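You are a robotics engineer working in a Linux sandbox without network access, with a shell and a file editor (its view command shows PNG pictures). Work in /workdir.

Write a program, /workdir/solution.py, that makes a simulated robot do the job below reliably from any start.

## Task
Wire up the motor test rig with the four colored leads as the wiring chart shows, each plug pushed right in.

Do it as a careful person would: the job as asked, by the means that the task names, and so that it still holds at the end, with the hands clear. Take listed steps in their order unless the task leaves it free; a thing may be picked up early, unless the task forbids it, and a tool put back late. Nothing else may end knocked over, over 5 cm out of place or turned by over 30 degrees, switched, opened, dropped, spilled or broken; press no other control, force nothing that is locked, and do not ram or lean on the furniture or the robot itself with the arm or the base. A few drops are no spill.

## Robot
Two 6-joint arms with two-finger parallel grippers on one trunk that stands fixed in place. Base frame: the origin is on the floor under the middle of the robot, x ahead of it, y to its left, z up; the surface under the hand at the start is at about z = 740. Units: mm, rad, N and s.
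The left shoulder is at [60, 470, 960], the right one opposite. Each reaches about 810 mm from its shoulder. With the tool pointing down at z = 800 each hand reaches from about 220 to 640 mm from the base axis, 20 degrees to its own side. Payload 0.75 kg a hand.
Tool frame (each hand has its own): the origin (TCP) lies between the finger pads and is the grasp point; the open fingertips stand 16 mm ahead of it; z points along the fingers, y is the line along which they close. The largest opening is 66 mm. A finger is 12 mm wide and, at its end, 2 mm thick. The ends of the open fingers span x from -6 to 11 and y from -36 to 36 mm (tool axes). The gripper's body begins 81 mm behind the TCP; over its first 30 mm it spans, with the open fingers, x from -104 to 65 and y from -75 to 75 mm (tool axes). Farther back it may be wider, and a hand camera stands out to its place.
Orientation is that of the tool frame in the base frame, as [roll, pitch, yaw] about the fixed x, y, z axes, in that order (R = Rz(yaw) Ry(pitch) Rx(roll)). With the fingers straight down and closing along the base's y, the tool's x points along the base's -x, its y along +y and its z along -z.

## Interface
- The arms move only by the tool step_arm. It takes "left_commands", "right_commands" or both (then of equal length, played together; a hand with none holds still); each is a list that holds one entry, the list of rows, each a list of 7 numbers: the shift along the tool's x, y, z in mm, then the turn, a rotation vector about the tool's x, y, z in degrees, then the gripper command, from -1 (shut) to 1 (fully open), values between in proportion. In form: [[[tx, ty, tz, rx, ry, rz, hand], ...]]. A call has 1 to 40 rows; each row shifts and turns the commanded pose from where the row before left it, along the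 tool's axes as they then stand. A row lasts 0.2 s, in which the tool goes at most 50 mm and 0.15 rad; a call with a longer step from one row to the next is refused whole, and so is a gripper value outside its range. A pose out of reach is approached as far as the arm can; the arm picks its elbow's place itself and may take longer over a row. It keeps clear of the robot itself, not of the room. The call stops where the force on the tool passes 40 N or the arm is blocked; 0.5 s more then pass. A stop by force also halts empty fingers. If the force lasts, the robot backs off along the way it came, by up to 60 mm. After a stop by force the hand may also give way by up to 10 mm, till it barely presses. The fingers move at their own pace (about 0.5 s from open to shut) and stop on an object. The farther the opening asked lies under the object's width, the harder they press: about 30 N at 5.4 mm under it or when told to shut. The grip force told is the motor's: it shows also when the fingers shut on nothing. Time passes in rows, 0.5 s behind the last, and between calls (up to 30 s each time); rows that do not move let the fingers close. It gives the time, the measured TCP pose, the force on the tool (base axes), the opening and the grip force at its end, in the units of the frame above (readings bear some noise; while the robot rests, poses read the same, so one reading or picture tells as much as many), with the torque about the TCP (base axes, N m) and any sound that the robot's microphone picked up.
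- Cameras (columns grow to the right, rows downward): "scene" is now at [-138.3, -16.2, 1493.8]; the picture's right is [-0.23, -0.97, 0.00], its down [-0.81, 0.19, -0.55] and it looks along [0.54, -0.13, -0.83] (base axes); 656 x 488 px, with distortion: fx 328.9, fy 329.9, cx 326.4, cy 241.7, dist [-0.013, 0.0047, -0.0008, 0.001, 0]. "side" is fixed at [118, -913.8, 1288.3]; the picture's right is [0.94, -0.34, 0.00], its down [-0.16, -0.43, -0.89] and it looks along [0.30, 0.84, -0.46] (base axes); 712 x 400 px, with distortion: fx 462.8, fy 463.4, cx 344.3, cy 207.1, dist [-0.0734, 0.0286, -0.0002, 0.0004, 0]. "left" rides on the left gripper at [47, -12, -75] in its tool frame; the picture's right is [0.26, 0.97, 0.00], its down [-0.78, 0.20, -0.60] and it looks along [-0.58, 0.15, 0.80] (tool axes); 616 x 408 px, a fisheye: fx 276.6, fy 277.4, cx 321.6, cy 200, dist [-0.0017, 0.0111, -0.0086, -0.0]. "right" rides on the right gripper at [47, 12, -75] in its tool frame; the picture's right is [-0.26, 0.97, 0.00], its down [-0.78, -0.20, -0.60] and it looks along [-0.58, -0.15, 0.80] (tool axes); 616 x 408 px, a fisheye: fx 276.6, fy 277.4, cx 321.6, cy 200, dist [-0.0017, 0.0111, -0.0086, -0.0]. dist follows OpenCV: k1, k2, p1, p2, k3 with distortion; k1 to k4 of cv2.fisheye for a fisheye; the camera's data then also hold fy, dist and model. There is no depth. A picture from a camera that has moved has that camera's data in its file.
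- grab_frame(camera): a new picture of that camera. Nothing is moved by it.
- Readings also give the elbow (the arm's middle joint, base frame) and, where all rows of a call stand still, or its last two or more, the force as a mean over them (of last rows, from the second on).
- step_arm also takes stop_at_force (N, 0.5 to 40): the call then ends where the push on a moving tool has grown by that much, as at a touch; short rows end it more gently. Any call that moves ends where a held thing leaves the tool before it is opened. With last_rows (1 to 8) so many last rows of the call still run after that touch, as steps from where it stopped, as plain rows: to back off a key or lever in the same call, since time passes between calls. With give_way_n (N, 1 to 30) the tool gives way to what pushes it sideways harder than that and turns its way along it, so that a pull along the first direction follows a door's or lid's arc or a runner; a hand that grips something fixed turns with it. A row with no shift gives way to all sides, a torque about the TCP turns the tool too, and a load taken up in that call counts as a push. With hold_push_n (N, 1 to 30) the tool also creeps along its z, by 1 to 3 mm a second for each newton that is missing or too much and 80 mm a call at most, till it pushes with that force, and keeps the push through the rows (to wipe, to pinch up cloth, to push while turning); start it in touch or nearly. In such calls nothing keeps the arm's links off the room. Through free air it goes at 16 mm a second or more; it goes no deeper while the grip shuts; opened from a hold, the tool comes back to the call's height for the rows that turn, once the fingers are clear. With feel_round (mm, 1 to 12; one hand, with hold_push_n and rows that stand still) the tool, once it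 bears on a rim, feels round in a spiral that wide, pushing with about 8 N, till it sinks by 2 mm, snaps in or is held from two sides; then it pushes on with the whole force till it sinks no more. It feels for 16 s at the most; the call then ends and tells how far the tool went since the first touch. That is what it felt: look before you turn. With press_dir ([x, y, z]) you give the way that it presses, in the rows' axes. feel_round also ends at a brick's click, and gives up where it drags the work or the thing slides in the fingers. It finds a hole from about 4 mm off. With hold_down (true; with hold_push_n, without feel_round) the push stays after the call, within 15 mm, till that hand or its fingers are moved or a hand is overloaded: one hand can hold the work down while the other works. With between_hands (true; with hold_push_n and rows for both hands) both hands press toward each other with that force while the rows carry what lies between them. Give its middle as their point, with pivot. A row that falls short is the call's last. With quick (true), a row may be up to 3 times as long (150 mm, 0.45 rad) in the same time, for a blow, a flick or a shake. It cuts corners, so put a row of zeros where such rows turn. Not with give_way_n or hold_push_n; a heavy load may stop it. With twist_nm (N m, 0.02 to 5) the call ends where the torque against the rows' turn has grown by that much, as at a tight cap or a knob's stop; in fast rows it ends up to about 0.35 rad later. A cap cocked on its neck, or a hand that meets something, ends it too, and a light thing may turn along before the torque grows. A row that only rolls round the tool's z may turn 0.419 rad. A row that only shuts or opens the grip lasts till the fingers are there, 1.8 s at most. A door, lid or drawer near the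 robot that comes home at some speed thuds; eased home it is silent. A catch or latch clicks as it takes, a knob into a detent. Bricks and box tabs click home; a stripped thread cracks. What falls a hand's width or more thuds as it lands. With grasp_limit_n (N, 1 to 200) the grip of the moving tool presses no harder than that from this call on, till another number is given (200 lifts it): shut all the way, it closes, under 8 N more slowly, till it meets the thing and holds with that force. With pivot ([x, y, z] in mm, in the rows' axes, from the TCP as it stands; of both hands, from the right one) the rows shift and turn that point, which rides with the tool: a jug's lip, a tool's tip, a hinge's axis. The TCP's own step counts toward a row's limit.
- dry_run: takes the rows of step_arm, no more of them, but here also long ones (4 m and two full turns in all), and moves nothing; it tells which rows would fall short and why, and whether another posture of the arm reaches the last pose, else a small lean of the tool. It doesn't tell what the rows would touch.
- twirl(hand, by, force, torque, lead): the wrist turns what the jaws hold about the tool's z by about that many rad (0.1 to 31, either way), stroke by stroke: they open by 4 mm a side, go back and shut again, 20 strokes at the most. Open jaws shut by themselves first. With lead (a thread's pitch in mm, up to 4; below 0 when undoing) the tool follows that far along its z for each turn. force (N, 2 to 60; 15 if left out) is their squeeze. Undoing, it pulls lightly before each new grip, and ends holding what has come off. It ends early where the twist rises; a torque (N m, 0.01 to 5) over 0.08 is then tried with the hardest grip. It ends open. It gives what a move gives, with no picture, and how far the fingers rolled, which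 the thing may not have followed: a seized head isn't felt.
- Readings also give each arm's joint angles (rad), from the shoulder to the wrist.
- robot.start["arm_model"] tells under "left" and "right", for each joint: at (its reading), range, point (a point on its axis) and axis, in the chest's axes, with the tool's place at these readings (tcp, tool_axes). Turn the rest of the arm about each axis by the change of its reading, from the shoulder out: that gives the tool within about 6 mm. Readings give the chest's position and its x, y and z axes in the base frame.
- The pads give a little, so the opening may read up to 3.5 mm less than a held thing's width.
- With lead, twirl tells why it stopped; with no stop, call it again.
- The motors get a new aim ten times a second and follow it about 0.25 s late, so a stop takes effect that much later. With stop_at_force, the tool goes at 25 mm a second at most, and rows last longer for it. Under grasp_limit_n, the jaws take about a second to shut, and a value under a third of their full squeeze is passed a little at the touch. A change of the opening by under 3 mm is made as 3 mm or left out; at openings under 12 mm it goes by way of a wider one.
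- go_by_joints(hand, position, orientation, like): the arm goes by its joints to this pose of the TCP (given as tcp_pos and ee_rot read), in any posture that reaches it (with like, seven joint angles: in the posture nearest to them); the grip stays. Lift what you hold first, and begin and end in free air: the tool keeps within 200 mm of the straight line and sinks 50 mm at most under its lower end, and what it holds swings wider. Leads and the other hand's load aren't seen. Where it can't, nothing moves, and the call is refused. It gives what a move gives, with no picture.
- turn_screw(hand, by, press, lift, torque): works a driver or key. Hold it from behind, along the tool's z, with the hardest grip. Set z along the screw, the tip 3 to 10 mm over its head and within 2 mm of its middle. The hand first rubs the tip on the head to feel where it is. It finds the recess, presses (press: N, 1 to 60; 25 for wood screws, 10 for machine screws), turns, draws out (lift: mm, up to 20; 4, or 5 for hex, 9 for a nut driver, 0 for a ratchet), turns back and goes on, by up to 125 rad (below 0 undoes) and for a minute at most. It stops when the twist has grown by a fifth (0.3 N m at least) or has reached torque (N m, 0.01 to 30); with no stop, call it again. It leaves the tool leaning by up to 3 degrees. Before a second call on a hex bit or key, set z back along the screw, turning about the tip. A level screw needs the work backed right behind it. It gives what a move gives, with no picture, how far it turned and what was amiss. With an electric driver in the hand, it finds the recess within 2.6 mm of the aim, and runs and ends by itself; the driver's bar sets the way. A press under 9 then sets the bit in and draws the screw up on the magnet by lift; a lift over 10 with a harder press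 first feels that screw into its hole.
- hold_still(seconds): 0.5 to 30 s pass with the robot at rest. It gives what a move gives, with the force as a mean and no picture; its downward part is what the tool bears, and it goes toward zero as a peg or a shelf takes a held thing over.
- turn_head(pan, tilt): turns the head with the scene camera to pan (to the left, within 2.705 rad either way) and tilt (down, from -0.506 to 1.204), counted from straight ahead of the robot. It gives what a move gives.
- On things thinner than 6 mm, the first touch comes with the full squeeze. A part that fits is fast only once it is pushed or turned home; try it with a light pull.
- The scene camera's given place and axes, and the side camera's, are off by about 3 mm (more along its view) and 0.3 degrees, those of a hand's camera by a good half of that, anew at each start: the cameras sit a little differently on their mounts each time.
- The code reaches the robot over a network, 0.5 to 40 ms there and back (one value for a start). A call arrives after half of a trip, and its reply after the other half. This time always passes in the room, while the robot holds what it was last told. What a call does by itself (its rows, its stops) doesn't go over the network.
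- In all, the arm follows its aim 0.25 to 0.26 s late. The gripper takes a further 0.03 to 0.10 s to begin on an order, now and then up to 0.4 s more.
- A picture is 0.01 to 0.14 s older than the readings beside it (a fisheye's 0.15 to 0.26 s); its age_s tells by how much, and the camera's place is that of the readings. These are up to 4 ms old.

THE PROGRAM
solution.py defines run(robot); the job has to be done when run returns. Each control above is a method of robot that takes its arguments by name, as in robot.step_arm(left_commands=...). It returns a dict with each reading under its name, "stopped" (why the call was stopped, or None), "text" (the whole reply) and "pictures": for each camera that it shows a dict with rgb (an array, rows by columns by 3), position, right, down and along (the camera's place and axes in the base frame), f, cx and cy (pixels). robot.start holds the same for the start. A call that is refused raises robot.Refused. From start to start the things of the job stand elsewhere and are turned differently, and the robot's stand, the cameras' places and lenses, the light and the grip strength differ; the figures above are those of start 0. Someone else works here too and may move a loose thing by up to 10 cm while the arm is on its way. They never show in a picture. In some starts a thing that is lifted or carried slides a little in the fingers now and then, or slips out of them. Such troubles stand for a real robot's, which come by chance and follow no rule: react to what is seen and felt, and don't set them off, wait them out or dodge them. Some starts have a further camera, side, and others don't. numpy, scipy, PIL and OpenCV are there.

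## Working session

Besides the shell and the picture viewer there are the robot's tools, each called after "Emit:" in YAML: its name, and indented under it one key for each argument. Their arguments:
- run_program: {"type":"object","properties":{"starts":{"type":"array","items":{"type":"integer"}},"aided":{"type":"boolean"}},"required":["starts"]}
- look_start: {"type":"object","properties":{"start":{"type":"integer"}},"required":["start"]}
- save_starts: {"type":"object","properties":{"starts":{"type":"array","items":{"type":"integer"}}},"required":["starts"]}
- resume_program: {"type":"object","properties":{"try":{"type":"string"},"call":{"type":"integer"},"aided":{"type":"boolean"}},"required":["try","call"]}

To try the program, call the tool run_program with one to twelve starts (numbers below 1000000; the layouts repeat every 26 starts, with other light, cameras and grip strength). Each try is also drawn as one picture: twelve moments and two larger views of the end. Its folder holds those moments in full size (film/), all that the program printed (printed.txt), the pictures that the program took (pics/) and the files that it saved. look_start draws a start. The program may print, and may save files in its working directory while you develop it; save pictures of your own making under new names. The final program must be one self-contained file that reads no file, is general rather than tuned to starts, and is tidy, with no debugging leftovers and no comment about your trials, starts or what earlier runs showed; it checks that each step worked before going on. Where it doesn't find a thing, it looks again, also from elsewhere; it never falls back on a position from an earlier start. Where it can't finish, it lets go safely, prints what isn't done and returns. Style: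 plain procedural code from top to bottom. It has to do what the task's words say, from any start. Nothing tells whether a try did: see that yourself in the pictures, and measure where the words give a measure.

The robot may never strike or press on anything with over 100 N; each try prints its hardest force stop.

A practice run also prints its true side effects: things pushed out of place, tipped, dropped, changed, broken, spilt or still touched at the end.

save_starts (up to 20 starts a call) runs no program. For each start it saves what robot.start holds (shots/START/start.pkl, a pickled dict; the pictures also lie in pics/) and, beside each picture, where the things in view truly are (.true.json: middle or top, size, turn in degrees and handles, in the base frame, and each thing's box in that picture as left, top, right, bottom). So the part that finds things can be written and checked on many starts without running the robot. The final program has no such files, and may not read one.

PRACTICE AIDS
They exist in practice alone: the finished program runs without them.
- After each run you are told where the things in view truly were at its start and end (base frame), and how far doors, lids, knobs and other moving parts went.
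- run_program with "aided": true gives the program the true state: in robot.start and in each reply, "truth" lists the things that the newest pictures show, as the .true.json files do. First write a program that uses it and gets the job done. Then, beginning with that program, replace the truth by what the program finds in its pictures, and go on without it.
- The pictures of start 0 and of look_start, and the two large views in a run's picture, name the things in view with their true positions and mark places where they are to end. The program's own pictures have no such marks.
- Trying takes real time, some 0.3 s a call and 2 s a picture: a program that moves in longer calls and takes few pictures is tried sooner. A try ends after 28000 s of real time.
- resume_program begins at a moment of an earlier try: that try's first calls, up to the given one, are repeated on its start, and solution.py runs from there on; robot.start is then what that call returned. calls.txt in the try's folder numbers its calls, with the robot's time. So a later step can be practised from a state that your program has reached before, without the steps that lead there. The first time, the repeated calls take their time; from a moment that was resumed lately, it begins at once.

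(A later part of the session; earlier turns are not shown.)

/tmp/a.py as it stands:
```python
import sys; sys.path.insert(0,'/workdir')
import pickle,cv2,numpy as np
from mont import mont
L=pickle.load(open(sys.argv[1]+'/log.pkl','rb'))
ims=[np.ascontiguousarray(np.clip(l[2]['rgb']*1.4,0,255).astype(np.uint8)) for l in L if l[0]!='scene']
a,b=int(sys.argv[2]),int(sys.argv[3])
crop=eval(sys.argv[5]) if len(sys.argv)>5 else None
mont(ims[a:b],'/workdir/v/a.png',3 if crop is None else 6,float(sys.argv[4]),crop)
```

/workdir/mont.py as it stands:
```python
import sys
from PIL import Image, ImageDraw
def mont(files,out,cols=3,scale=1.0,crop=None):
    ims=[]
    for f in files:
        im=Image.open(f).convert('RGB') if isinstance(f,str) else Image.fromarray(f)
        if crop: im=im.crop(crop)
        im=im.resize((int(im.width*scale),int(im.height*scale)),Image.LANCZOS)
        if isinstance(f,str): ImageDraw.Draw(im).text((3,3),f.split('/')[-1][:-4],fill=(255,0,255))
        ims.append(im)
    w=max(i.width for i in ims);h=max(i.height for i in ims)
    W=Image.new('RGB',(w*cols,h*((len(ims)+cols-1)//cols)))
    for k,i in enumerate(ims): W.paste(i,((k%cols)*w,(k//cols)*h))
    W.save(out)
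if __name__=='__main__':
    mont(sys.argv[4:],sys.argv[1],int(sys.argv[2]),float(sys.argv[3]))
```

```bash
cd /workdir && cat src/c_see.py
```

```text
# ---------------------------------------------------------------- pictures

def look(bot, camera):
    """A picture taken at rest, with the camera's pose and the part that no finger hides."""
    bot.reply = bot.robot.hold_still(seconds=0.5)
    picture = bot.robot.grab_frame(camera=camera)['pictures'][camera]
    bot.log.append(dict(camera=camera, picture=picture, reply={k: v for k, v in bot.reply.items() if k not in ('pictures', 'text')}, tag=bot.tag))  #D
    return make_view(bot, camera, picture)


def make_view(bot, camera, picture):
    u, _, v = np.linalg.svd(np.array([picture['right'], picture['down'], picture['along']]).T)
    view = dict(picture, R=u @ v, p=np.array(picture['position'], float),
                image=picture['rgb'].astype(np.float32))
    view['clear'] = np.pad(np.ones(np.array(view['image'].shape[:2]) - 6, np.float32), 3)
    if camera in HANDS:
        rows, columns = np.indices(view['clear'].shape)
        view['clear'][np.hypot(columns - view['cx'], rows - view['cy']) > 295] = 0
        view['tool'] = measured(bot, camera)
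        for side in (1, -1):
            hide(view, finger_points(bot.reply[camera + '_opening'], side))
    return view


def hide(view, points):
    """Leaves out of a hand camera's picture what a thing hides; its points are in the tool's frame."""
    p, R = view['tool']
    outline = cv2.convexHull(np.round(project(view, points @ R.T + p)).astype(np.int32))
    cv2.fillConvexPoly(view['clear'], outline, 0)


def project(view, points):
    x, y, z = np.moveaxis((points - view['p']) @ view['R'], -1, 0)
    k = view['dist']
    if view['model'] == 'fisheye':
        r = np.hypot(x, y) + 1e-9
        angle = np.arctan2(r, z)
        t = np.minimum(angle * angle, 2)
        scale = angle * (1 + t * (k[0] + t * (k[1] + t * (k[2] + t * k[3])))) / r
        u, v = x * scale, y * scale
    else:
        a, b = x / z, y / z
        r = a * a + b * b
        scale = 1 + r * (k[0] + r * (k[1] + r * k[4]))
        u = a * scale + 2 * k[2] * a * b + k[3] * (r + 2 * a * a)
        v = b * scale + k[2] * (r + 2 * b * b) + 2 * k[3] * a * b
    return np.stack([view['f'] * u + view['cx'], view['fy'] * v + view['cy']], -1)


def sample(image, pixels, mode=cv2.INTER_LINEAR):
    pixels = pixels.astype(np.float32)
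    return cv2.remap(image, pixels[..., 0], pixels[..., 1], mode, borderMode=cv2.BORDER_REPLICATE)


# An outline is an array with a row for each point on it: the point, the edge's direction,
# the outward direction and the tint of the inside.

def line(a, b, outward, tint, step=4.0):
    a, b = np.array(a, float), np.array(b, float)
    n = int(np.linalg.norm(b - a) / step) + 1
    return np.hstack([np.linspace(a, b, n), np.tile(np.r_[unit(b - a), outward, tint], (n, 1))])


def ring(middle, radius, tint, n):
    angle = np.arange(n) * 2 * np.pi / n
    outward = np.stack([0 * angle, np.cos(angle), np.sin(angle)], 1)
    return np.hstack([middle + radius * outward, np.cross([1, 0, 0], outward), outward,
                      np.tile(tint, (n, 1))])


def outline_pixels(view, outline, p, R):
    points = outline[:, :3] @ R.T + p
    pixels = project(view, points)
    along = unit(project(view, points + outline[:, 3:6] @ R.T) - pixels)
    normal = np.stack([-along[:, 1], along[:, 0]], 1)
    outward = project(view, points + outline[:, 6:9] @ R.T) - pixels
    return pixels, normal * np.sign(np.sum(normal * outward, 1))[:, None]


def best_shift(view, outline, p, R, shifts, blur, soft, masked=True):
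    """The shift with which the outline meets the picture's edges best: score and new place."""
    if blur not in view:
        image = cv2.GaussianBlur(view['image'], (0, 0), blur)
        view[blur] = [cv2.Sobel(image, -1, dx, 1 - dx, scale=blur / 8) for dx in (1, 0)]
    normal = outline_pixels(view, outline, p, R)[1]
    pixels = project(view, (outline[:, :3] @ R.T + p)[:, None] + shifts)
    a, b = (np.einsum('ijk,ik->ij', sample(slope, pixels), outline[:, 9:]) for slope in view[blur])
    match = -(a * normal[:, :1] + b * normal[:, 1:]) / np.sqrt(a * a + b * b + soft ** 2)
    scores = np.mean(match * sample(view['clear'], pixels) if masked else match, 0)
    return scores.max(), p + shifts[np.argmax(scores)]


def edge_offsets(view, outline, pixels, normal, reach):
    """For each point of the outline, the way to the nearest strong edge and a weight for it."""
    way = np.arange(-reach - 3, reach + 3.01, 0.25)
    strip = sample(view['image'], pixels[:, None] + way[:, None] * normal[:, None], cv2.INTER_CUBIC)
    profile = np.einsum('ijk,ik->ij', strip, outline[:, 9:])
    fall, way = -4 * gaussian_filter1d(profile, 3, axis=1, order=1)[:, 12:-12], way[12:-12]
    rows, last = np.arange(len(fall)), len(way) - 1
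    k = np.argmax(fall * np.exp(-0.5 * (way / reach) ** 2), 1)
    for _ in range(4):
        k = np.clip(k, 1, last - 1)
        k = k + np.argmax([fall[rows, k + d] for d in (-1, 0, 1)], 0) - 1
    found = (k > 0) & (k < last)
    k = np.clip(k, 1, last - 1)
    a, b, c = (fall[rows, k + d] for d in (-1, 0, 1))
    peak = np.clip(0.5 * (a - c) / np.minimum(a - 2 * b + c, -1e-6), -1, 1)
    return way[k] + 0.25 * peak, found * ramp(b, 1, 3)


def fit_outline(view, outline, place, sigma, reaches, masked=True):
    """Moves an outline onto the picture's edges.

    place(x) gives the pose for the free values x, which are expected within sigma of zero.
    Returns the pose and the share of the visible outline that lies on an edge.
    """
    sigma = np.array(sigma, float)
    x = np.zeros(len(sigma))

    def miss(x):
        p, R = place(x)
        return np.sum((project(view, outline[:, :3] @ R.T + p) - goal) * normal, 1)

    for reach in reaches:
        pixels, normal = outline_pixels(view, outline, *place(x))
        offsets, weight = edge_offsets(view, outline, pixels, normal, reach)
        seen = sample(view['clear'], pixels[None])[0] if masked else np.ones(len(pixels))
        goal = pixels + offsets[:, None] * normal
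        for _ in range(4):
            r = miss(x)
            slopes = np.stack([(miss(x + d) - r) * 1e3 for d in np.diag(sigma * 1e-3)], 1)
            w = seen * weight / (1 + (4 * r / reach) ** 2) ** 2
            x -= sigma * np.linalg.solve(slopes.T @ (slopes * w[:, None]) + np.eye(len(x)),
                                         slopes.T @ (w * r) + x / sigma)
    view.setdefault('dbg', []).append(dict(u=pixels, w0=seen * weight, r=miss(x)))  #D
    return (*place(x), np.sum(seen * weight * (np.abs(miss(x)) < 1)) / max(seen.sum(), len(seen) / 3))


# ---------------------------------------------------------------- boxes and sockets

def box_outline(name, with_lid=False):
    box = BOXES[name]
    half, foot, top = box['half'] - 6, box['foot'], box['top']
    parts = [ring((0, y, SOCKET_HEIGHT), radius, tint, 24) for y, radius, tint in box['sockets'].values()]
    parts += [line((0, -half, foot), (0, half, foot), -UP, -np.array([0, 0.6, 0.4])),
              line((0, -half, top), (0, half, top), UP, -BRIGHT)]
    if name == 'supply':   # its display
        parts += [line((0, -10, 76.1), (0, 51, 76.1), -UP, -BRIGHT),
                  line((0, -10, 101.5), (0, 51, 101.5), UP, -BRIGHT),
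                  line((0, 54.1, 80), (0, 54.1, 98), (0, 1, 0), -BRIGHT),
                  line((0, -13.7, 80), (0, -13.7, 98), (0, -1, 0), -BRIGHT)]
    if with_lid:
        tint = np.array([0.5, 0, -0.5] if name == 'motor' else [0.4, -0.1, 0.5])
        parts += [line((6, side * box['half'], top), (BOX_DEPTH - 6, side * box['half'], top),
                       (0, side, 0), tint) for side in (1, -1)]
    return np.vstack(parts)


def box_from_above(view, name, known=None):
    """Finds a box in the head camera's picture, near its known pose or on the whole table."""
    outline = box_outline(name, with_lid=True)
    if known:
        middle, headings = known[0], [heading_of(known[1])]
        shifts = grid(range(-12, 13, 3), range(-12, 13, 3), [0])
    else:
        middle, headings = np.array([520, 0, TABLE]), np.radians(range(-50, 51, 10))
        shifts = grid(range(-180, 181, 4), range(-480, 481, 4), [0])
    found = [(*best_shift(view, outline[::3], middle, rot_z(a), shifts, 1.2, 4), a) for a in headings]
    _, p, heading = max(found, key=lambda f: f[0])
    return fit_outline(view, outline, lambda x: (p + [x[0], x[1], 0], rot_z(heading + x[2])),
                       [10, 10, 0.2], [4, 3, 2, 1.5, 1.5])


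def box_from_hand(view, name, p, R):
    """Finds a box's face in a hand camera's picture, near the given pose."""
    outline = box_outline(name)
    shifts = grid(range(-18, 19, 6), range(-24, 25, 2), range(-24, 25, 2)) @ R.T
    p = best_shift(view, outline, p, R, shifts, 2.0, 2)[1]
    middle = SOCKET_HEIGHT * UP

    def place(x):
        Q = rot(x[3:]) @ R
        return p + (R - Q) @ middle + x[:3], Q

    return fit_outline(view, outline, place, [15, 15, 15, 0.06, 0.06, 0.06], [8, 6, 4, 3, 2, 1.5, 1.5])


def socket_from_hand(view, socket, p, R, held, span, depth):
    """Finds a socket beyond the held plug, within span across the face and depth along the sight."""
    for xs, half in (((-PLUG_FRONT, PLUG_FRONT), PLUG_HALF), ((PLUG_FRONT, PLUG_FRONT + PIN - 1), 1.9)):
        hide(view, held[0] + grid(xs, (-half, half), (-half, half)) @ held[1].T)
    _, radius, tint = BOXES[socket[0]]['sockets'][socket[1]]
    outline = np.vstack([ring(np.zeros(3), radius, tint, 48), ring(np.zeros(3), 2.2, -BRIGHT, 20)])
    across = np.arange(-span, span + 0.1, 0.5)
    p = best_shift(view, outline, p, R, grid([0], across, across) @ R.T, 1.0, 4, masked=False)[1]
    sight = (p - view['p']) / ((p - view['p']) @ R[:, 0])
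    p, _, share = fit_outline(view, outline, lambda x: (p + R[:, 1:] @ x[:2] + sight * x[2], R),
                              [3, 3, depth], [5, 4, 3, 2, 1.5])
    return p, share


# ---------------------------------------------------------------- plugs

def top_view(view, xs, ys, height):
    """The picture laid on a level plane: the places, their colours and which of them are seen."""
    places = np.stack(np.meshgrid(xs, ys, [height], indexing='ij'), -1)[:, :, 0]
    pixels = project(view, places)
    colours = sample(view['image'], pixels, cv2.INTER_CUBIC).clip(0, 255)
    return places, colours, sample(view['clear'], pixels) > 0.5


def off_boxes(rig, places, margin):
    free = np.ones(places.shape[:2], bool)
    for name, (p, R) in rig.boxes.items():
        local = (places - p) @ R
        free &= (local[..., 0] < -margin) | (np.abs(local[..., 1]) > BOXES[name]['half'] + margin)
    return free


def colour_maps(colours, seen, step):
    """How much each place looks like each colour of lead, and like the green mat."""
    green = seen & (colours[..., 1] > 1.04 * colours[..., 0]) & (colours[..., 1] > 0.9 * colours[..., 2])
    green &= colours[..., 1] > 50
    mat = np.median(colours[green], 0) if green.sum() > 50 else np.array([130, 165, 140.0])
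    r, g, b = np.moveaxis(np.log((colours + 10) / (mat + 10)), -1, 0).astype(np.float32)
    maps = {'red': ramp(r - np.maximum(g, b), 0.3, 1.0) * ramp(g - b, 0.5, 0.25),
            'yellow': ramp(g - b, 0.15, 0.65) * ramp(r - b, 0.3, 0.7),
            'blue': ramp(b - np.maximum(r, g), 0.15, 0.6) * ramp(b - r, 0.35, 0.8)}
    light = np.maximum(np.maximum(r, g), b)
    disc = cv2.getStructuringElement(cv2.MORPH_ELLIPSE, (int(22 / step) | 1,) * 2)
    dip = cv2.morphologyEx(light, cv2.MORPH_BLACKHAT, disc)
    coloured = np.max(list(maps.values()), 0)
    maps['black'] = ramp(dip, 0.2, 0.7) * ramp(light, -0.3, -0.6) * ramp(coloured, 0.6, 0.2)
    maps['mat'] = (np.hypot(r - g, b - g) < 0.1) & (light > -0.7)
    return {name: (m * seen).astype(np.float32) for name, m in maps.items()}


def plug_kernel(heading, step):
    """A filter for a plug's body with the cable behind it and nothing beside or before it."""
    x, y = np.meshgrid(*[np.arange(-int(44 / step), int(44 / step) + 1) * step] * 2, indexing='ij')
    along = x * np.cos(heading) + y * np.sin(heading)
    aside = np.abs(y * np.cos(heading) - x * np.sin(heading))
    kernel = 0
    for weight, back, front, near, far in ((1, -14, 14, -9, 5.5), (-0.5, -22, 20, 9, 13), (-0.4, 19, 30, -9, 6),
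                                           (0.3, -36, -17, -9, 2.5), (-0.2, -40, -22, 5, 9)):
        patch = (ramp(np.minimum(along - back, front - along), -step / 2, step / 2)
                 * ramp(np.minimum(aside - near, far - aside), -step / 2, step / 2))
        kernel = kernel + weight * patch / patch.sum()
    return kernel.astype(np.float32)


def plug_spots(places, likeness, step, count, penalty=0):
    """The best places for a plug in a colour map: score, place and heading."""
    headings = np.radians(range(-180, 180, 10))
    scores = np.array([cv2.filter2D(likeness, -1, plug_kernel(a, step), borderType=cv2.BORDER_CONSTANT)
                       for a in headings])
    best, spots = scores.max(0) - penalty, []
    for _ in range(count):
        i, j = np.unravel_index(np.argmax(best), best.shape)
        heading = headings[np.argmax(scores[:, i, j])]
        spots.append(SimpleNamespace(score=best[i, j], p=places[i, j], heading=heading))
        local = (places - places[i, j]) @ rot_z(heading)
        best[(np.abs(local[..., 0] + 8) < 38) & (np.abs(local[..., 1]) < 10)] = -9
    return spots


def plug_outline(eye, colour, held=False, with_pin=True):
    """A plug's outline in its own frame, as seen from an eye above it."""
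    tint, axes, rounding = TINT[colour], np.eye(3), 1.4
    core = np.array([PLUG_FRONT, 5.3, 5.3]) - rounding

    def edge(axis, signs, start, end):
        corner = core * signs
        out = unit(np.cross(axes[axis], eye - corner))
        out *= np.sign(out @ signs)
        middle = corner + rounding * out
        return line(middle + start * axes[axis], middle + end * axes[axis], out, tint, 0.9)

    near = 1 if eye[1] > 0 else -1
    low = -1 if abs(eye[1]) > PLUG_HALF else 1
    parts = [edge(0, (0, -near, 1), 1, 12.5), edge(0, (0, near, 1 if held else low), 1, 12.5),
             edge(1, (1, 0, -1 if eye[0] > PLUG_FRONT else 1), -3.3, 3.3)]
    if eye[0] < -PLUG_FRONT:
        parts += [edge(2, (-1, -near, 0), -1, 3), edge(0, (0, near, low), -13, -10)]
    if held:
        parts += [parts[2], edge(1, (-1, 0, -1), 2.5 * near, 3.9 * near)] * 2
    aside, ahead = unit(np.cross(axes[0], eye)), axes[0]
    for out in (aside, -aside):
        parts.append(line(-20 * ahead + 3.3 * out, -25 * ahead + 2.6 * out, out, tint, 1))
    if with_pin:
        hidden = 4 * max(25 - eye[0], 1) / np.hypot(eye[1], eye[2])
        for out in (aside, -aside):
            parts.append(line(min(17 + hidden, 27) * ahead + 1.95 * out, 30 * ahead + 1.95 * out, out, -BRIGHT, 1))
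        end = (PLUG_FRONT + PIN - 1.9) * ahead
        onward = unit(np.cross(aside, eye - end))
        onward *= np.sign(onward[0])
        for a in np.linspace(-0.7, 0.7, 7):
            out = onward * np.cos(a) + aside * np.sin(a)
            parts.append([np.r_[end + 1.9 * out, aside * np.cos(a) - onward * np.sin(a), out, -BRIGHT]])
    return np.vstack(parts)


def plug_on_table(view, colour, near, span):
    """Finds the loose plug of this colour that lies nearest to a place; None if there is none."""
    steps = np.arange(-span - 40, span + 40, 1.0)
    places, colours, seen = top_view(view, near[0] + steps, near[1] + steps, near[2])
    distance = np.linalg.norm(places - near, axis=-1)
    for spot in plug_spots(places, colour_maps(colours, seen, 1.0)[colour], 1.0, 2, 0.3 * distance / span):
        sight = (spot.p - view['p']) / (spot.p - view['p'])[2]
        outline = plug_outline((view['p'] - spot.p) @ rot_z(spot.heading), colour)

        def place(x):
            return spot.p + [x[0], x[1], 0] + x[2] * sight, rot_z(spot.heading + x[3]) @ rot([x[4], x[5], 0])

        p, R, share = fit_outline(view, outline, place, [5, 5, 10, 0.2, 0.05, 0.03], [6, 4, 3, 2, 2, 1.5])
        print('   table %s %s %.0f score %.2f share %.2f' % (colour, p, np.degrees(heading_of(R)), spot.score, share))  #D
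        if spot.score > 0.45 and share > 0.4:
            return SimpleNamespace(p=p, heading=heading_of(R))
    return None


def plug_in_hand(view, colour, held):
    """Measures the held plug's pose in the tool's frame anew, starting from the last one."""
    tcp, T = view['tool']
    last, found = tcp + T @ held[0], []
    for pitch in np.radians(range(-16, 17, 4)):
        R = T @ held[1] @ rot_y(pitch)
        outline = plug_outline((view['p'] - last) @ R, colour, held=True, with_pin=False)
        shifts = grid(np.arange(-7, 7.1, 0.5), np.arange(-2, 2.1, 0.5), [0]) @ R.T
        score, p = best_shift(view, outline, last, R, shifts, 1.0, 2, masked=False)
        found.append((score - 0.1 * abs(pitch), p, R, outline))
    _, p, R, outline = max(found, key=lambda f: f[0])
    p, R, share = fit_outline(view, outline, lambda x: (p + T @ x[:3], R @ rot(x[3:])),
                              [2, 2, 2, 0.02, 0.06, 0.015], [9, 7, 5, 4, 3, 2], masked=False)
    return ((p - tcp) @ T, T.T @ R), share


def gap_at_socket(view, colour, p, R):
    """How far a plug stands out of the socket at p, and how well it is seen."""
    seat = p - PLUG_FRONT * R[:, 0]
    found = []
    for roll in np.radians(range(-30, 31, 15)):
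        Q = R @ rot([roll, 0, 0])
        outline = plug_outline((view['p'] - seat) @ Q, colour, with_pin=False)
        shifts = grid(np.arange(-18, 3, 0.5), [-1, 0, 1], [0]) @ R.T
        found.append((*best_shift(view, outline, seat, Q, shifts, 1.2, 2), Q, outline))
    _, start, Q, outline = max(found, key=lambda f: f[0])
    middle, _, share = fit_outline(view, outline, lambda x: (start + R[:, :2] @ x[:2], Q @ rot([x[2], 0, x[3]])),
                                   [3, 1, 0.1, 0.03], [3, 2, 1.5])
    return (seat - middle) @ R[:, 0], share


# ---------------------------------------------------------------- the chart

def read_chart(view, rig):
    """The two sockets of each colour of lead, or None if the picture doesn't show them."""
    image = view['image']
    behind = project(view, rig.boxes['controller'][0] + [BOX_DEPTH, 0, 130])
    r, g, b = np.moveaxis(np.log(image + 10), -1, 0)
    orange = ((r - b > 0.7) & (r - g > 0.25) & (g - b > 0.15)).astype(np.uint8)
    orange[int(behind[1]):] = 0
    orange = cv2.morphologyEx(cv2.morphologyEx(orange, cv2.MORPH_CLOSE, np.ones((3, 3))),
                              cv2.MORPH_OPEN, np.ones((5, 5)))
    blocks = [s for s in cv2.connectedComponentsWithStats(orange)[2][1:] if s[2] > 12 and s[3] > 10]
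    for left, top, wide, high, _ in sorted(blocks, key=lambda s: abs(s[0] - behind[0])):
        # The wires drop from the terminals, which stand in a row left of the orange block's end.
        first = max(int(left - 3.3 * wide), 0)
        strip = np.log(image[top + int(0.65 * high):top + int(1.7 * high), first:left + wide] + 10)
        r, g, b = np.moveaxis(strip - np.percentile(strip, 70, axis=(0, 1)), -1, 0).astype(np.float32)
        likeness = {'red': r - g - np.abs(g - b), 'blue': b - r, 'yellow': np.minimum(r, g) - b,
                    'black': -np.maximum(np.maximum(r, g), b)}
        ends = []
        for colour, m in likeness.items():
            m = np.minimum(m, cv2.morphologyEx(m, cv2.MORPH_TOPHAT, np.ones((1, int(wide / 5) | 1))))
            upright = cv2.erode(cv2.dilate(m, np.ones((1, 2))), np.ones((int(0.4 * high), 1)), borderValue=0).max(0)
            for _ in range(2):
                column = int(np.argmax(upright))
                ends.append((column, colour, upright[column]))
                upright[max(column - 3, 0):column + 4] = 0
        ends.sort()
        print('   chart', [(c, n, round(float(s), 2)) for c, n, s in ends])  #D
        wiring = {colour: [s for s, end in zip(SOCKETS, ends) if end[1] == colour] for colour in TINT}
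        spacing = np.diff([end[0] for end in ends]) / wide
        in_pairs = np.all(np.abs(spacing[::2] - 0.32) < 0.13) and spacing[3] < min(spacing[1], spacing[5])
        if in_pairs and min(end[2] for end in ends) > 0.12 and all(a[0] != b[0] for a, b in wiring.values()):
            return wiring
    return None
```

```bash
cd /workdir && cat src/d_job.py; cat exp/common.py exp/stop.py exp/a.py
```

```text
# ---------------------------------------------------------------- overview

def survey(bot, rig, pan=0.0):
    """Looks at the whole table with the hands out of the way and finds the boxes anew."""
    for hand in HANDS:
        park(bot, rig, hand)
    if pan != bot.pan:
        bot.reply, bot.pan = bot.robot.turn_head(pan=pan, tilt=0.85), pan
    bot.tag = ('survey',)  #D
    view = look(bot, 'scene')
    boxes = {}
    for name in BOXES:
        p, R, share = box_from_above(view, name, rig.boxes.get(name))
        if name in rig.boxes and (share < 0.7 or np.linalg.norm(p - rig.boxes[name][0]) > 8):
            p, R, share = max((p, R, share), box_from_above(view, name), key=lambda found: found[2])
        if name not in rig.boxes or share < 0.7 or np.linalg.norm(p - rig.boxes[name][0]) > 3: print(' box', name, p, round(np.degrees(heading_of(R))), round(share, 2))  #D
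        if share < 0.5:
            return None
        boxes[name] = p, R
    rig.boxes = boxes
    places, colours, seen = top_view(view, np.arange(170, 640, 2.0), np.arange(-600, 600, 2.0), TABLE + PLUG_HALF)
    free = off_boxes(rig, places, 4)
    maps = colour_maps(colours, seen & free, 2.0)
    mat = cv2.morphologyEx(maps['mat'].astype(np.uint8), cv2.MORPH_OPEN, np.ones((9, 9)))
    _, labels, stats, _ = cv2.connectedComponentsWithStats(cv2.morphologyEx(mat, cv2.MORPH_CLOSE, np.ones((17, 17))))
    if len(stats) < 2:
        return None
    hull = cv2.convexHull(cv2.findNonZero((labels == 1 + np.argmax(stats[1:, 4])).astype(np.uint8)))
    on_mat = cv2.fillConvexPoly(np.zeros_like(mat), hull, 1)
    rig.map = SimpleNamespace(places=places, likeness=maps,
                              off_mat=2 * cv2.distanceTransform(1 - on_mat, cv2.DIST_L2, 3),
                              clutter=np.max([maps[c] for c in TINT] + [~free, on_mat == 0], 0))
    return view


def loose_plugs(rig, colour, count):
    """The likeliest loose plugs of a colour in the overview, without those looked for in vain."""
    penalty = 0.5 * ramp(rig.map.off_mat, 0, 30)
    for other, place in rig.in_vain:
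        if other == colour:
            penalty = penalty + (np.linalg.norm(rig.map.places - place, axis=-1) < 25)
    spots = plug_spots(rig.map.places, rig.map.likeness[colour], 2.0, count + 1, penalty)
    print(' spots', colour, [(s.p[:2], round(np.degrees(s.heading)), round(float(s.score), 2)) for s in spots])  #D
    return [spot for spot in spots[:count] if spot.score > 0.4]


# ---------------------------------------------------------------- planning

def grasp_pose(plug, tilt, backward=False):
    """The hand's pose with the fingertips on the table, beside the middle of a plug's body."""
    heading = plug.heading + np.pi * backward
    tips = plug.p - 3 * rot_z(plug.heading)[:, 0] - PLUG_HALF * UP
    R = tool_axes(heading, tilt)
    return tips - R @ [2.5, 0, 18] + (3.5 + 5 * np.sin(tilt)) * UP, R


def strain(arm, rig, poses):
    """A cost for passing close to limits or things; infinite where a pose can't be taken."""
    room = min(leeway(arm, *pose) for pose in poses)
    if room < 0:
        return np.inf
    gap = min(clearance(rig, *pose) for pose in poses)
    return np.inf if gap < 3 else 3 * ramp(room, 0.25, 0) ** 2 + 8 * ramp(gap, 16, 3) ** 2


def grasp_strain(arm, rig, plug, tilt, backward=False):
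    p, R = grasp_pose(plug, tilt, backward)
    return strain(arm, rig, [(p - back * R[:, 2], R) for back in (0, 50, HOVER)] + [(p + 50 * UP, R)])


def ways_to_plug_in(bot, rig, socket):
    """For each hand and tilt of the fingers that will do at a socket: the cost and the best roll."""
    p, R = socket_pose(rig, socket)
    ways = {}
    for hand, tilt in itertools.product(HANDS, (0.25, 0.35, 0.45, 0.55, 0.62)):
        options = []
        for roll in (0, 0.15, -0.15, 0.3, -0.3, 0.45, -0.45):
            T = tool_axes(heading_of(R), tilt, roll)
            home = p - (PLUG_FRONT + 3) * R[:, 0] - T @ [2.5, 0, 16]
            poses = [(home, T), (home - 50 * R[:, 0], T), (p + R @ OVER_SOCKET, T)]
            options.append((strain(bot.arms[hand], rig, poses) + 3 * abs(roll) + 6 * abs(tilt - 0.42), roll))
        if min(options)[0] < np.inf:
            ways[hand, tilt] = min(options)
    return ways


def plan_direct(bot, rig, plug, socket, ways):
    """The easiest way to take a plug from where it lies right to a socket, if there is one."""
    moves = [SimpleNamespace(cost=cost + grasp_strain(bot.arms[hand], rig, plug, tilt), plug=plug, hand=hand,
                             tilt=tilt, backward=False, roll=roll, socket=socket, lay_at=None)
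             for (hand, tilt), (cost, roll) in ways.items()]
    return min((move for move in moves if move.cost < np.inf), key=lambda move: move.cost, default=None)


def plan_relay(bot, rig, plug, socket, ways, anchor):
    """The easiest way to lay a plug on a free place from which it can go right to a socket."""
    grasps = sorted((grasp_strain(bot.arms[hand], rig, plug, tilt, backward) + 2 * abs(tilt - 0.25) + backward,
                     hand, tilt, backward)
                    for hand, tilt, backward in itertools.product(HANDS, (0, 0.12, 0.25, 0.4, 0.55), (False, True)))
    grasps = [grasp for grasp in grasps if grasp[0] < np.inf][:4]
    clutter = cv2.blur(rig.map.clutter.astype(np.float32), (35, 35))[::10, ::10]
    places = rig.map.places[::10, ::10]
    target = socket_pose(rig, socket)[0]
    cost = 40 * clutter + (np.linalg.norm(places - plug.p, axis=-1) + np.linalg.norm(places - target, axis=-1)) / 150
    cost += np.abs(places[..., 1]) / 100
    if anchor is not None:
        cost += np.maximum(np.linalg.norm(places - anchor, axis=-1) - 230, 0) / 8
    best = None
    for k in np.argsort(cost, axis=None)[:400]:
        place, base = places.reshape(-1, 3)[k], cost.flat[k]
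        if not grasps or best and base + grasps[0][0] + min(ways.values())[0] > best.cost:
            break
        for heading in np.radians(range(-90, 91, 30)):
            laid = SimpleNamespace(p=place, heading=heading)
            pulled = np.cos(heading - np.arctan2(*(place - (plug.p if anchor is None else anchor))[1::-1]))
            for first, hand, tilt, backward in grasps:
                total = base + first + 1 - pulled + grasp_strain(bot.arms[hand], rig, laid, tilt, backward)
                if total < (best.cost if best else np.inf):
                    onward = plan_direct(bot, rig, laid, socket, ways)
                    if onward and (not best or total + onward.cost < best.cost):
                        best = SimpleNamespace(cost=total + onward.cost, plug=plug, hand=hand, tilt=tilt,
                                               backward=backward, socket=socket, lay_at=laid)
    return best


def plan_move(bot, rig, colour, plugs):
    """What to do next with a lead: a plug, the hand that takes it and where it goes."""
    free = [socket for socket in rig.wiring[colour] if socket not in rig.filled]
    taken = [socket_pose(rig, socket) for socket in rig.wiring[colour] if socket in rig.filled]
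    anchor = taken[0][0] - 40 * taken[0][1][:, 0] if taken else None
    ways = {socket: ways_to_plug_in(bot, rig, socket) for socket in free}
    pairs = [(plug, socket) for plug in plugs for socket in free if ways[socket]]
    direct = [plan_direct(bot, rig, plug, socket, ways[socket]) for plug, socket in pairs]

    def burden(plug, socket):
        return np.linalg.norm(plug.p - socket_pose(rig, socket)[0]) ** 2 / 200 ** 2

    def with_other_end(move):
        rest = [min(other.cost, 10) + burden(*pair) if other else 10 + burden(*pair)
                for pair, other in zip(pairs, direct) if pair[0] is not move.plug and pair[1] != move.socket]
        return move.cost + 1.5 * burden(move.plug, move.socket) + sum(rest)

    move = min(filter(None, direct), key=with_other_end, default=None)
    if move and move.cost < 6:
        return move
    for plug, socket in sorted(pairs, key=lambda pair: burden(*pair)):
        relay = plan_relay(bot, rig, plug, socket, ways[socket], anchor)
        if relay:
            onward = plan_direct(bot, rig, relay.lay_at, socket, ways[socket])
            return move if move and move.cost < onward.cost + 4 else relay
    return move


# ---------------------------------------------------------------- taking and laying down

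def lower_to_table(bot, hand, p, R):
    """Lowers the fingertips to about p, till they touch."""
    if not (settle(bot, hand, p + 12 * UP, R, 2) and nudge(bot, hand, p + 7 * UP, R, still=2)):
        return False
    bearing = force_on(bot, hand)[2]
    for height in np.arange(4, -10, -2.0):
        if not nudge(bot, hand, p + height * UP, R, free=False, still=2):
            return False
        if measured(bot, hand)[0][2] > p[2] + height + 1.2 and force_on(bot, hand)[2] > bearing + 3:
            break
    print('   down', measured(bot, hand)[0] - p, height, force_on(bot, hand), round(bearing, 1))  #D
    return True


def approach(bot, rig, colour, plugs):
    """Brings a hand over one of the plugs; returns the move that suits it as it is seen from there."""
    for _ in range(4):
        move = plan_move(bot, rig, colour, plugs)
        if not move:
            return None
        print(' plan', move.hand, move.plug.p, round(np.degrees(move.plug.heading)), 'tilt', move.tilt, move.backward, move.socket, move.lay_at or move.roll, round(move.cost, 1))  #D
        park(bot, rig, next(hand for hand in HANDS if hand != move.hand))
        p, R = grasp_pose(move.plug, move.tilt, move.backward)
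        bot.arms[move.hand].grip = OPEN / 33 - 1
        if not travel(bot, rig, move.hand, p - HOVER * R[:, 2], R):
            return None
        bot.tag = ('hover', colour, move.plug.p)  #D
        seen = plug_on_table(look(bot, move.hand), colour, move.plug.p, 50)
        if not seen:
            rig.in_vain.append((colour, move.plug.p))
            return None
        if np.linalg.norm((seen.p - move.plug.p)[:2]) < 25 and abs(wrap(seen.heading - move.plug.heading)) < 0.35:
            move.plug = seen
            return move
        plugs = [seen]
    return None


def take(bot, rig, colour, move):
    """Takes the plug under the hand; returns its pose in the tool's frame, or None."""
    hand, plug = move.hand, move.plug
    for back in (55, 26):
        p, R = grasp_pose(plug, move.tilt, move.backward)
        if not settle(bot, hand, p - back * R[:, 2], R, 3):
            return None
        bot.tag = ('near', colour, plug.p)  #D
        plug = plug_on_table(look(bot, hand), colour, plug.p, 20)
        if not plug:
            return None
    p, R = grasp_pose(plug, move.tilt, move.backward)
    if not (lower_to_table(bot, hand, p, R) and set_fingers(bot, hand, 0)):
        return None
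    tcp, T = measured(bot, hand)
    held = (plug.p - tcp) @ T * [1, 0, 1], T.T @ rot_z(plug.heading)
    print('   grip', bot.reply[hand + '_opening'], bot.reply[hand + '_gripper_force'], tcp - p)  #D
    if abs(bot.reply[hand + '_opening'] - HELD) > 1.8 or not nudge(bot, hand, p + 50 * UP, R, free=False):
        return None
    if move.lay_at:
        return held if holds_plug(bot, hand) else None
    bot.tag = ('held', colour, held)  #D
    seen, share = plug_in_hand(look(bot, hand), colour, held)
    print('   held', held[0], seen[0], np.degrees(rotvec(held[1].T @ seen[1])), round(share, 2))  #D
    return seen if holds_plug(bot, hand) else None


def let_go(bot, hand):
    """Opens the fingers and lifts them clear of the plug."""
    p, R = measured(bot, hand)
    set_fingers(bot, hand, OPEN)
    return nudge(bot, hand, p + 30 * UP - 5 * R[:, 2], R, free=False)


def lay_down(bot, rig, move):
    p, R = grasp_pose(move.lay_at, move.tilt, move.backward)
    done = travel(bot, rig, move.hand, p + 50 * UP, R) and lower_to_table(bot, move.hand, p, R)
    return let_go(bot, move.hand) and done


# ---------------------------------------------------------------- plugging in

def find_socket(bot, rig, hand, socket, T):
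    """Looks at the box from above its face; returns the socket's pose as this hand sees it."""
    p, R = socket_pose(rig, socket)
    for aside in (0, 25 * HANDS[hand]):
        if not travel(bot, rig, hand, p + R @ (OVER_SOCKET + [0, aside, 0]), T):
            return None
        bot.tag = ('box', socket, rig.boxes[socket[0]])  #D
        foot, Q, share = box_from_hand(look(bot, hand), socket[0], *rig.boxes[socket[0]])
        print('   box', socket, (foot + Q @ socket_offset(socket) - p) @ R, np.degrees(rotvec(R.T @ Q)), round(share, 2))  #D
        if share > 0.5:
            return foot + Q @ socket_offset(socket), Q
    return None


def push_home(bot, hand, R, rest, depth):
    """Pushes ever harder along the socket, steering the sideways force to rest, till the snap."""
    arm = bot.arms[hand]
    for push in (9, 12, 14, 16, 18, 19, 20, 21, 22, 23, 24, 25, 26, 27):
        lacking = force_on(bot, hand) @ R - rest + [push, 0, 0]
        step = np.clip(lacking / [3, 4, 3], -2.5, 2.5)
        step[2] += 0.4 * max(step[0], 0) * (depth() > 10)
        if not send(bot, hand, [(arm.command[0] + R @ step, arm.command[1])], still=3):
            return False
        print('     push', push, round(depth(), 1), force_on(bot, hand) @ R - rest, bot.reply[hand + '_opening'])  #D
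        if 'snap' in bot.reply['text']:
            return True
        if depth() > PIN + 9:
            return False
    return False


def plug_in(bot, rig, colour, move, held):
    """Carries the held plug to its socket and pushes it in; True if it snapped home."""
    hand, socket = move.hand, move.socket
    found = find_socket(bot, rig, hand, socket, tool_axes(heading_of(rig.boxes[socket[0]][1]), move.tilt, move.roll))
    if not found or not holds_plug(bot, hand):
        return False
    hole, R = found
    T = R @ rot([move.roll, 0, 0]) @ held[1].T
    aim = np.zeros(3)

    def tip():
        return held[0] + held[1] @ PIN_TIP

    def place(depth):
        return hole + R @ (aim + [depth, 0, 0]) - T @ tip(), T

    def error():
        p, Q = measured(bot, hand)
        return (p + Q @ tip() - hole) @ R

    def look_again(span, depth):
        nonlocal hole, held
        bot.tag = ('socket', colour, socket, hole, R, held)  #D
        view = look(bot, hand)
        held, plug_share = plug_in_hand(view, colour, held)
        seen, share = socket_from_hand(view, socket, hole, R, held, span, depth)
        moved = (seen - hole) @ R  #D
        if share > 0.4:
            hole = seen
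        print('   socket moved', moved, round(share, 2), 'tip', tip(), round(plug_share, 2), 'error', error())  #D
        return share > 0.4 and holds_plug(bot, hand)

    if not send(bot, hand, [(place(-40)[0] + 80 * UP, T), place(-40)]):
        return False
    if not (nudge(bot, hand, *place(-34)) and nudge(bot, hand, *place(-28)) and look_again(12, 8)):
        return False
    if not (nudge(bot, hand, *place(-22)) and nudge(bot, hand, *place(-17)) and look_again(5, 4)):
        return False
    for dy, dz in ((0, 0), (0, 0), (0, -1.5), (0, 1.5), (1.5, 0), (-1.5, 0), (0, -3), (0, 3)):
        aim[1:] = dy, dz
        if not (nudge(bot, hand, *place(-12)) and nudge(bot, hand, *place(-8)) and look_again(3, 0.5)):
            return False
        if not (nudge(bot, hand, *place(-5.5)) and nudge(bot, hand, *place(-3), still=3)):
            return False
        rest = force_on(bot, hand) @ R
        print('     rest', rest, error())  #D
        for depth in np.arange(-0.5, 15, 2.5):
            if not nudge(bot, hand, *place(depth), free=False, still=2):
                return False
            print('     in', depth, error(), force_on(bot, hand) @ R - rest)  #D
            if (force_on(bot, hand) @ R - rest)[0] < -6.5:
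                break
        if error()[0] > 7:
            bot.state = dict(hand=hand, R=R, rest=rest, hole=hole, held=held, colour=colour, socket=socket, rig=rig)  #D
            done = push_home(bot, hand, R, rest, lambda: error()[0])
            bot.tag = ('home', colour, socket, hole, R, held, done)  #D
            look(bot, hand)  #D
            return done
        # The tip is on the face: that tells how far away the face is.
        sight = hole - measured(bot, hand)[0] - T @ [47, -12 * HANDS[hand], -75]
        hole = hole + sight / (sight @ R[:, 0]) * (error()[0] - 0.5)
        look_again(3, 0.1)
        if not nudge(bot, hand, *place(-17), free=False):
            return False
    return False


def check_socket(bot, rig, hand, colour, socket, T):
    """How far the plug stands out of its socket, seen from above; None if it isn't seen there."""
    p, R = socket_pose(rig, socket)
    if not travel(bot, rig, hand, p + R @ OVER_SOCKET, T):
        return None
    bot.tag = ('check', colour, socket, rig.boxes[socket[0]])  #D
    view = look(bot, hand)
    foot, Q, box_share = box_from_hand(view, socket[0], *rig.boxes[socket[0]])
    gap, share = gap_at_socket(view, colour, foot + Q @ socket_offset(socket), Q)
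    print('   check', socket, (foot + Q @ socket_offset(socket) - p) @ R, round(box_share, 2), 'gap', round(gap, 1), round(share, 2))  #D
    return gap if min(share, box_share) > 0.35 else None


def next_step(bot, rig, colour):
    """One move toward connecting a lead."""
    missing = sum(socket not in rig.filled for socket in rig.wiring[colour])
    move = approach(bot, rig, colour, loose_plugs(rig, colour, missing))
    if not move:
        return
    hand = move.hand
    held = take(bot, rig, colour, move)
    if not held:
        let_go(bot, hand)
    elif move.lay_at:
        lay_down(bot, rig, move)
    else:
        snapped = plug_in(bot, rig, colour, move, held)
        p, T = measured(bot, hand)
        nudge(bot, hand, p, T, free=False)
        let_go(bot, hand)
        check_socket(bot, rig, hand, colour, move.socket, T)
        if snapped:
            rig.filled.append(move.socket)
            print(f'{colour} lead is in {move.socket[0]} {move.socket[1]}')


def run(robot):
    bot = SimpleNamespace(robot=robot, reply=robot.start, pan=None,
                          arms={hand: make_arm(robot.start, hand) for hand in HANDS})
    bot.log, bot.tag = [], None  #D
    for hand, arm in bot.arms.items():
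        arm.command = measured(bot, hand)
    rig = SimpleNamespace(boxes={}, wiring=None, filled=[], in_vain=[], map=None)
    try:  #D
        wire_up(bot, rig)
    finally:  #D
        pickle.dump((robot.start['arm_model'], bot.log), open('log.pkl', 'wb'))  #D


def wire_up(bot, rig):
    for pan in (0.0, 0.15, -0.15):
        view = survey(bot, rig, pan)
        rig.wiring = view and read_chart(view, rig)
        if rig.wiring:
            break
    else:
        print('Not done: the rig or its chart was not found.')
        return
    # Leads between near sockets go first, so that the longer runs lie around them.
    for colour in sorted(rig.wiring, key=lambda c: np.ptp([SOCKETS.index(s) for s in rig.wiring[c]])):
        for _ in range(6):
            if all(socket in rig.filled for socket in rig.wiring[colour]):
                break
            print('==', colour, round(bot.reply['t']))  #D
            next_step(bot, rig, colour)
            survey(bot, rig)
    print('filled', len(rig.filled))  #D
def setup(robot):
    arms, st, t = STATE
    bot = SimpleNamespace(robot=robot, reply=robot.start, pan=0.0, arms=arms, log=[], tag=None)
    st = SimpleNamespace(**st)
    def error():
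        p, Q = measured(bot, st.hand)
        return (p + Q @ (st.held[0] + st.held[1] @ PIN_TIP) - st.hole) @ st.R
    return bot, st, error
class Stop(Exception): pass
def push_home(bot, hand, R, rest, depth):
    bot.state['rig'].map=None
    pickle.dump((bot.arms, bot.state, bot.reply['t']), open('state.pkl','wb'))
    print('STOP', bot.reply['t']); raise Stop
_w=wire_up
def wire_up(bot, rig):
    try:
        rig.wiring=read_chart(survey(bot, rig), rig)
        next_step(bot, rig, 'blue')
    except Stop: pass
def setup(robot):
    arms, st, t = STATE
    bot = SimpleNamespace(robot=robot, reply=robot.start, pan=0.0, arms=arms, log=[], tag=None)
    st = SimpleNamespace(**st)
    def error():
        p, Q = measured(bot, st.hand)
        return (p + Q @ (st.held[0] + st.held[1] @ PIN_TIP) - st.hole) @ st.R
    return bot, st, error
K = np.array([148, 230, 350, 65, 200, 10.])
def jac(arm, q):
    p = pose_for(arm, q)[0]
    return np.array([(pose_for(arm, q + d)[0] - p) * 100 for d in np.eye(6) * 1e-5])
def run(robot):
    bot, st, error = setup(robot); hand, R, rest = st.hand, st.R, st.rest; arm = bot.arms[hand]; rig = st.rig
    robot.grab_frame(camera='side')
    def show(*a):
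        q = joints_for(arm, *measured(bot, hand))
        tr = [(t['centre'], t.get('yaw'), t.get('tilt')) for t in bot.reply.get('truth', []) if t['name'] == 'blue plug' and t['centre'][2] > 760 or 'speed' in t['name']]
        print(*a, error(), force_on(bot, hand) @ R - rest, 'dq', ((joints_for(arm, *arm.command) - q) * 1000).round(), 'moved', ((q - q0) * 1000), *tr, 'SNAP' * ('snap' in bot.reply['text']))
        return 'snap' in bot.reply['text']
    q0 = joints_for(arm, *measured(bot, hand))
    T = measured(bot, hand)[1]; way = joints_for(arm, measured(bot, hand)[0] + R[:, 0], T) - q0
    print('lead', arm.lead * 1000, 'way', way * 1000, 'tau', jac(arm, q0) @ R[:, 0] * 10)
    for push in (9, 12):
      for sh in (10, 10, 0, -10, -20, -28, -34, -40, -46, -30, -10, 10):
        q = joints_for(arm, *measured(bot, hand)); tau = jac(arm, q) @ R[:, 0] * push
        aim = q + np.where(tau > 0, arm.lead[1], arm.lead[0]) + tau / K
        aim[1] = q[1] + sh / 1000; aim[5] = q0[5]
        send(bot, hand, [pose_for(arm, aim)], still=2)
        if show(push, sh): return
```

```bash
cd /workdir && ls exp; cat runs/023_start0/dbg.txt | cut -c1-230; tail -32 runs/023_start0/calls.txt | cut -c1-150; cat /tmp/h.py
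```

```text
a.py
common.py
stop.py
0.08723691623913055 0.03963220926399345
down 16 [-0.4 -0.2 16. ] [ 6.5 -6.7 -1.1]
down 12 [ 0.9 -1.6 16. ] [-7.3  7.   0.6]
down 8 [ 0.1 -0.   9.2] [ 0.6 -0.9  1.9]
down 4 [-0.6  0.2  5.4] [-1.5  1.8  2. ]
down 0 [-0.7 -1.1  2.7] [-0.2  0.6  2.9]
down -4 [-0.1 -1.5  2.5] [ 2.1 -1.9  4.1]
down -8 [ 1.4 -1.5  2.3] [-1.8  1.2  6.2]
press [ 2.4 -2.1  2.4] [-2.6  3.1  8.5] [ -0.    3.8 -24.7]
press [ 3.6 -3.3  2.2] [ 1.7 -2.6 10.4] [ -0.7   4.6 -31.7]
press [ 4.9 -4.4  2.2] [-5.1  6.2 14.6] [ -0.3   3.9 -38.7]
press [ 6.3 -6.   1.9] [ 3.9 -4.2 15.1] [ -1.6   5.5 -45.7]
press [ 6.9 -6.6  1.9] [-4.3  5.2 18. ] [ -0.6   4.4 -52.7]
press [ 8.2 -8.1  1.7] [ 0.6 -0.6 18.9] [ -1.7   5.7 -59.7]
press [ 9.3 -8.9  1.8] [-6.6  7.1 21.8] [ -1.5   5.6 -66.7]
press [ 10.3 -10.1   1.6] [ 2.7 -2.6 22.3] [ -3.2   7.3 -73.7]
press [ 10.9 -10.5   1.4] [-7.2  7.8 25.3] [ -2.5   6.7 -80.7]
press [ 11.8 -11.9   1.3] [ 4.  -4.3 26.1] [ -4.3   8.6 -85.4]
8 [15.6 -0.4 -1.4] [-4.2 -2.2  1.7] [  8.8 -12.2  -2.7] cmd [3.  0.7 0.5] [ 3.3 -3.7 28.5]
10 [15.5 -0.2 -1.4] [-4.3 -1.5 -1.2] [ 6.8 -5.   6.2] cmd [ 4.7 -0.3  1.7] [ 3.  -2.9 28.8]
12 [15.5 -0.2 -1.6] [-7.5 -2.  -0.5] [ 6.8 -7.1  3.2] cmd [ 6.6 -1.3  2.3] [ 2.1 -2.8 28.9]
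13 [15.5 -0.1 -1.6] [-9.4 -2.4 -0.7] [14.9 -5.2  3.3] cmd [ 8.1 -2.4  2.9] [ 2.1 -2.7 28.9]
14 [15.7 -0.1 -1.6] [-9.5 -0.9  0.9] [ -9.6  14.  -11.3] cmd [ 9.2 -3.4  3.3] [ 2.  -2.1 28.8]
15 [16.2  0.1 -1.6] [-9.7  0.   1.2] [-1.9  1.  -3. ] cmd [10.3 -4.2  4.4] [ 1.9 -1.8 28.7]
15 [16.3  0.2 -1.7] [-13.   -2.3  -0.7] [11.7 -8.1  8.3] cmd [11.7 -4.6  5.4] [ 1.8 -1.6 29. ]
16 [16.4  0.2 -1.7] [-12.8  -1.1   0.2] [ 9.9 -1.1  3.1] cmd [12.4 -5.4  5.6] [ 1.4 -1.5 28.5]
16 [16.6  0.3 -1.7] [-13.9  -1.3   1.3] [ 6.  -2.1  0.1] cmd [13.1 -6.   6.1] [ 1.4 -1.4 29. ]
17 [16.6  0.3 -1.8] [-15.1  -2.1   0.3] [13.9 -5.2  1.3] cmd [13.9 -6.6  6.9] [ 1.4 -1.6 28.7]
17 [16.7  0.3 -1.9] [-15.4  -1.3   0.7] [ 8.8 -9.1  2.3] cmd [14.4 -7.2  7.3] [ 1.2 -1.1 29. ]
18 [16.7  0.3 -1.9] [-15.8  -0.7   0.3] [10.8 -6.1  6.2] cmd [15.1 -7.7  7.9] [ 1.  -1.3 28.4]
18 [16.7  0.3 -1.9] [-17.1  -1.3   1.3] [11.9 -4.2  3.2] cmd [15.7 -8.1  8.3] [ 0.8 -1.1 28.7]
19 [16.8  0.3 -1.9] [-16.3  -0.6   0.8] [11.9 -1.2  4.2] cmd [16.1 -8.5  9. ] [ 1.1 -0.6 28.6]
19 [16.8  0.3 -1.9] [-16.4  -0.1  -0. ] [15.8 -8.2  5.3] cmd [16.9 -8.9  9.6] [ 1.3 -0.5 28.4]
20 [16.9  0.3 -2. ] [-17.9  -1.    0. ] [14.8 -7.2  2.3] cmd [17.8 -9.3 10.1] [ 0.9 -0.7 28.6]
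21 [16.8  0.4 -2. ] [-18.4  -1.5  -2.5] [15.8 -9.2  4.4] cmd [18.7 -9.8 10.4] [ 0.7 -0.3 28.7]
22 [16.9  0.4 -2. ] [-20.2  -1.2  -1.1] [11.8 -9.1  6.3] cmd [ 19.6 -10.4  10.1] [ 0.3 -0.6 28.6]
23 [17.   0.4 -2.2] [-21.9  -1.8  -0.2] [11.9 -4.1  5.2] cmd [ 20.3 -11.   10.2] [ 0.4 -0.6 28.4]
24 [17.2  0.3 -2.2] [-21.9  -1.6   0.3] [13.9 -3.1  7.2] cmd [ 20.7 -11.5  10.5] [ 0.5 -0.3 28.4]
25 [18.3 -0.2 -2.2] [-20.9  -0.9  -0.5] [10.1  8.9  7. ] cmd [ 20.4 -11.5  11. ] [ 0.1 -0.4 29.3]
26 [20.  -1.6 -2.1] [-19.8  -0.4  -2.1] [10.1 13.   9.9] cmd [ 20.2 -10.7  11.5] [ 0.5 -0.3 28.5]
   check ('controller', 'OUT B') [ -6.8 -21.9   2.3] 0.32 gap 4.8 0.15
74 85.8 s step_arm
75 87.1 s step_arm
76 88.4 s step_arm
77 89.8 s step_arm
78 91.1 s step_arm
79 92.5 s step_arm
80 93.8 s step_arm
81 95.2 s step_arm
82 96.5 s step_arm
83 97.8 s step_arm
84 99.2 s step_arm
85 100.5 s step_arm
86 101.9 s step_arm
87 103.2 s step_arm
88 104.6 s step_arm
89 105.9 s step_arm
90 107.3 s step_arm
91 108.6 s step_arm
92 109.9 s step_arm
93 111.3 s step_arm
94 112.6 s step_arm
95 114.0 s step_arm
96 115.0 s hold_still
97 115.0 s grab_frame
98 117.4 s step_arm
99 121.5 s step_arm
100 122.3 s step_arm
101 124.2 s step_arm
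102 125.4 s step_arm
103 126.5 s step_arm
104 127.5 s hold_still
105 127.6 s grab_frame
import sys; sys.path.insert(0,'/workdir')
from lv import *
import cam0
from scipy.spatial.distance import cdist
NAMES={'bench supply':'supply','speed controller':'controller','motor stand':'motor'}
def rig_of(s):
    boxes={}
    for t in cam0.truth(s):
        if t['name'] in NAMES:
            R=rot_z(np.radians(t['yaw']+90)); boxes[NAMES[t['name']]]=np.array([*t['centre'][:2],740.])-(59.5 if 'supply' in t['name'] else 65)*R[:,0],R
    if 'motor' not in boxes: boxes['motor']={7:(np.array([505,-250,740.]),rot_z(-.6)),16:(np.array([520,-200,740.]),rot_z(-.2))}[s]
    return SimpleNamespace(boxes=boxes,filled=[])

BODY=np.vstack([HAND_POINTS,grid([-30,30],np.linspace(-75,75,7),[-110]),grid(np.linspace(-115,-40,4),[-22,22],[-140]),grid([-30,30],[-30,30],[-140,-170,-200,-230])])
def holders(bot,rig,hand):
    p0,R=rig.boxes['controller']; arm=bot.arms[hand]; out=[]; sg=HANDS[hand]
    for x,y,h,t,r in itertools.product((20,65,108),(82,),np.radians(range(-100,41,20)),(.2,.4,.6,.8,1.,1.2),(-1.2,-.8,-.4,0,.4,.8,1.2)):
        T=tool_axes(h*sg,t)@rot_z(r); p=p0+R@[x,y*sg,82]-T@[2.5,0,17]
        l=min(leeway(arm,p,T),leeway(arm,p+50*UP,T))
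        if l<0: continue
        c=clearance(rig,p,T,BODY[BODY[:,2]<-35]); P=BODY@T.T+p
        if c<12 or ((P-p0)@R)[:,0].max()>170: continue
        out.append((P,l,c,(x,round(np.degrees(h*sg)),t,r)))
    return out
if __name__=='__main__':
  for s in range(26):
    st=pickle.load(open(f'shots/{s}/start.pkl','rb')); bot=SimpleNamespace(arms={h:make_arm(st,h) for h in HANDS}); rig=rig_of(s)
    o=[]; H={h:holders(bot,rig,h) for h in HANDS}
    for k in SOCKETS[2:6]:
        hand='left' if 'IN' in k[1] else 'right'; other='left' if hand=='right' else 'right'; p,R=socket_pose(rig,k); best=[]
        for t,r in itertools.product((.45,.62),(0,-.3*HANDS[hand],-.45*HANDS[hand])):
            T=tool_axes(heading_of(R),t,r); home=p-18*R[:,0]-T@[2.5,0,16]; c=strain(bot.arms[hand],rig,[(home,T),(home-50*R[:,0],T),(p+R@OVER_SOCKET,T)])
            if c>3: continue
            O=BODY@T.T+home
            for P,l,cl,d in H[other]:
                g=cdist(P,O).min(); best.append((min(g/100,.4+l*2,.3+cl/50)-.1*abs(r),round(g),round(cl),t,r,d))
        b=max(best,default=None); o.append('%3d %2d %.2f %5.2f %-20s'%(b[1:]) if b else '-')
    print('%2d'%s,'|'.join(o))
```

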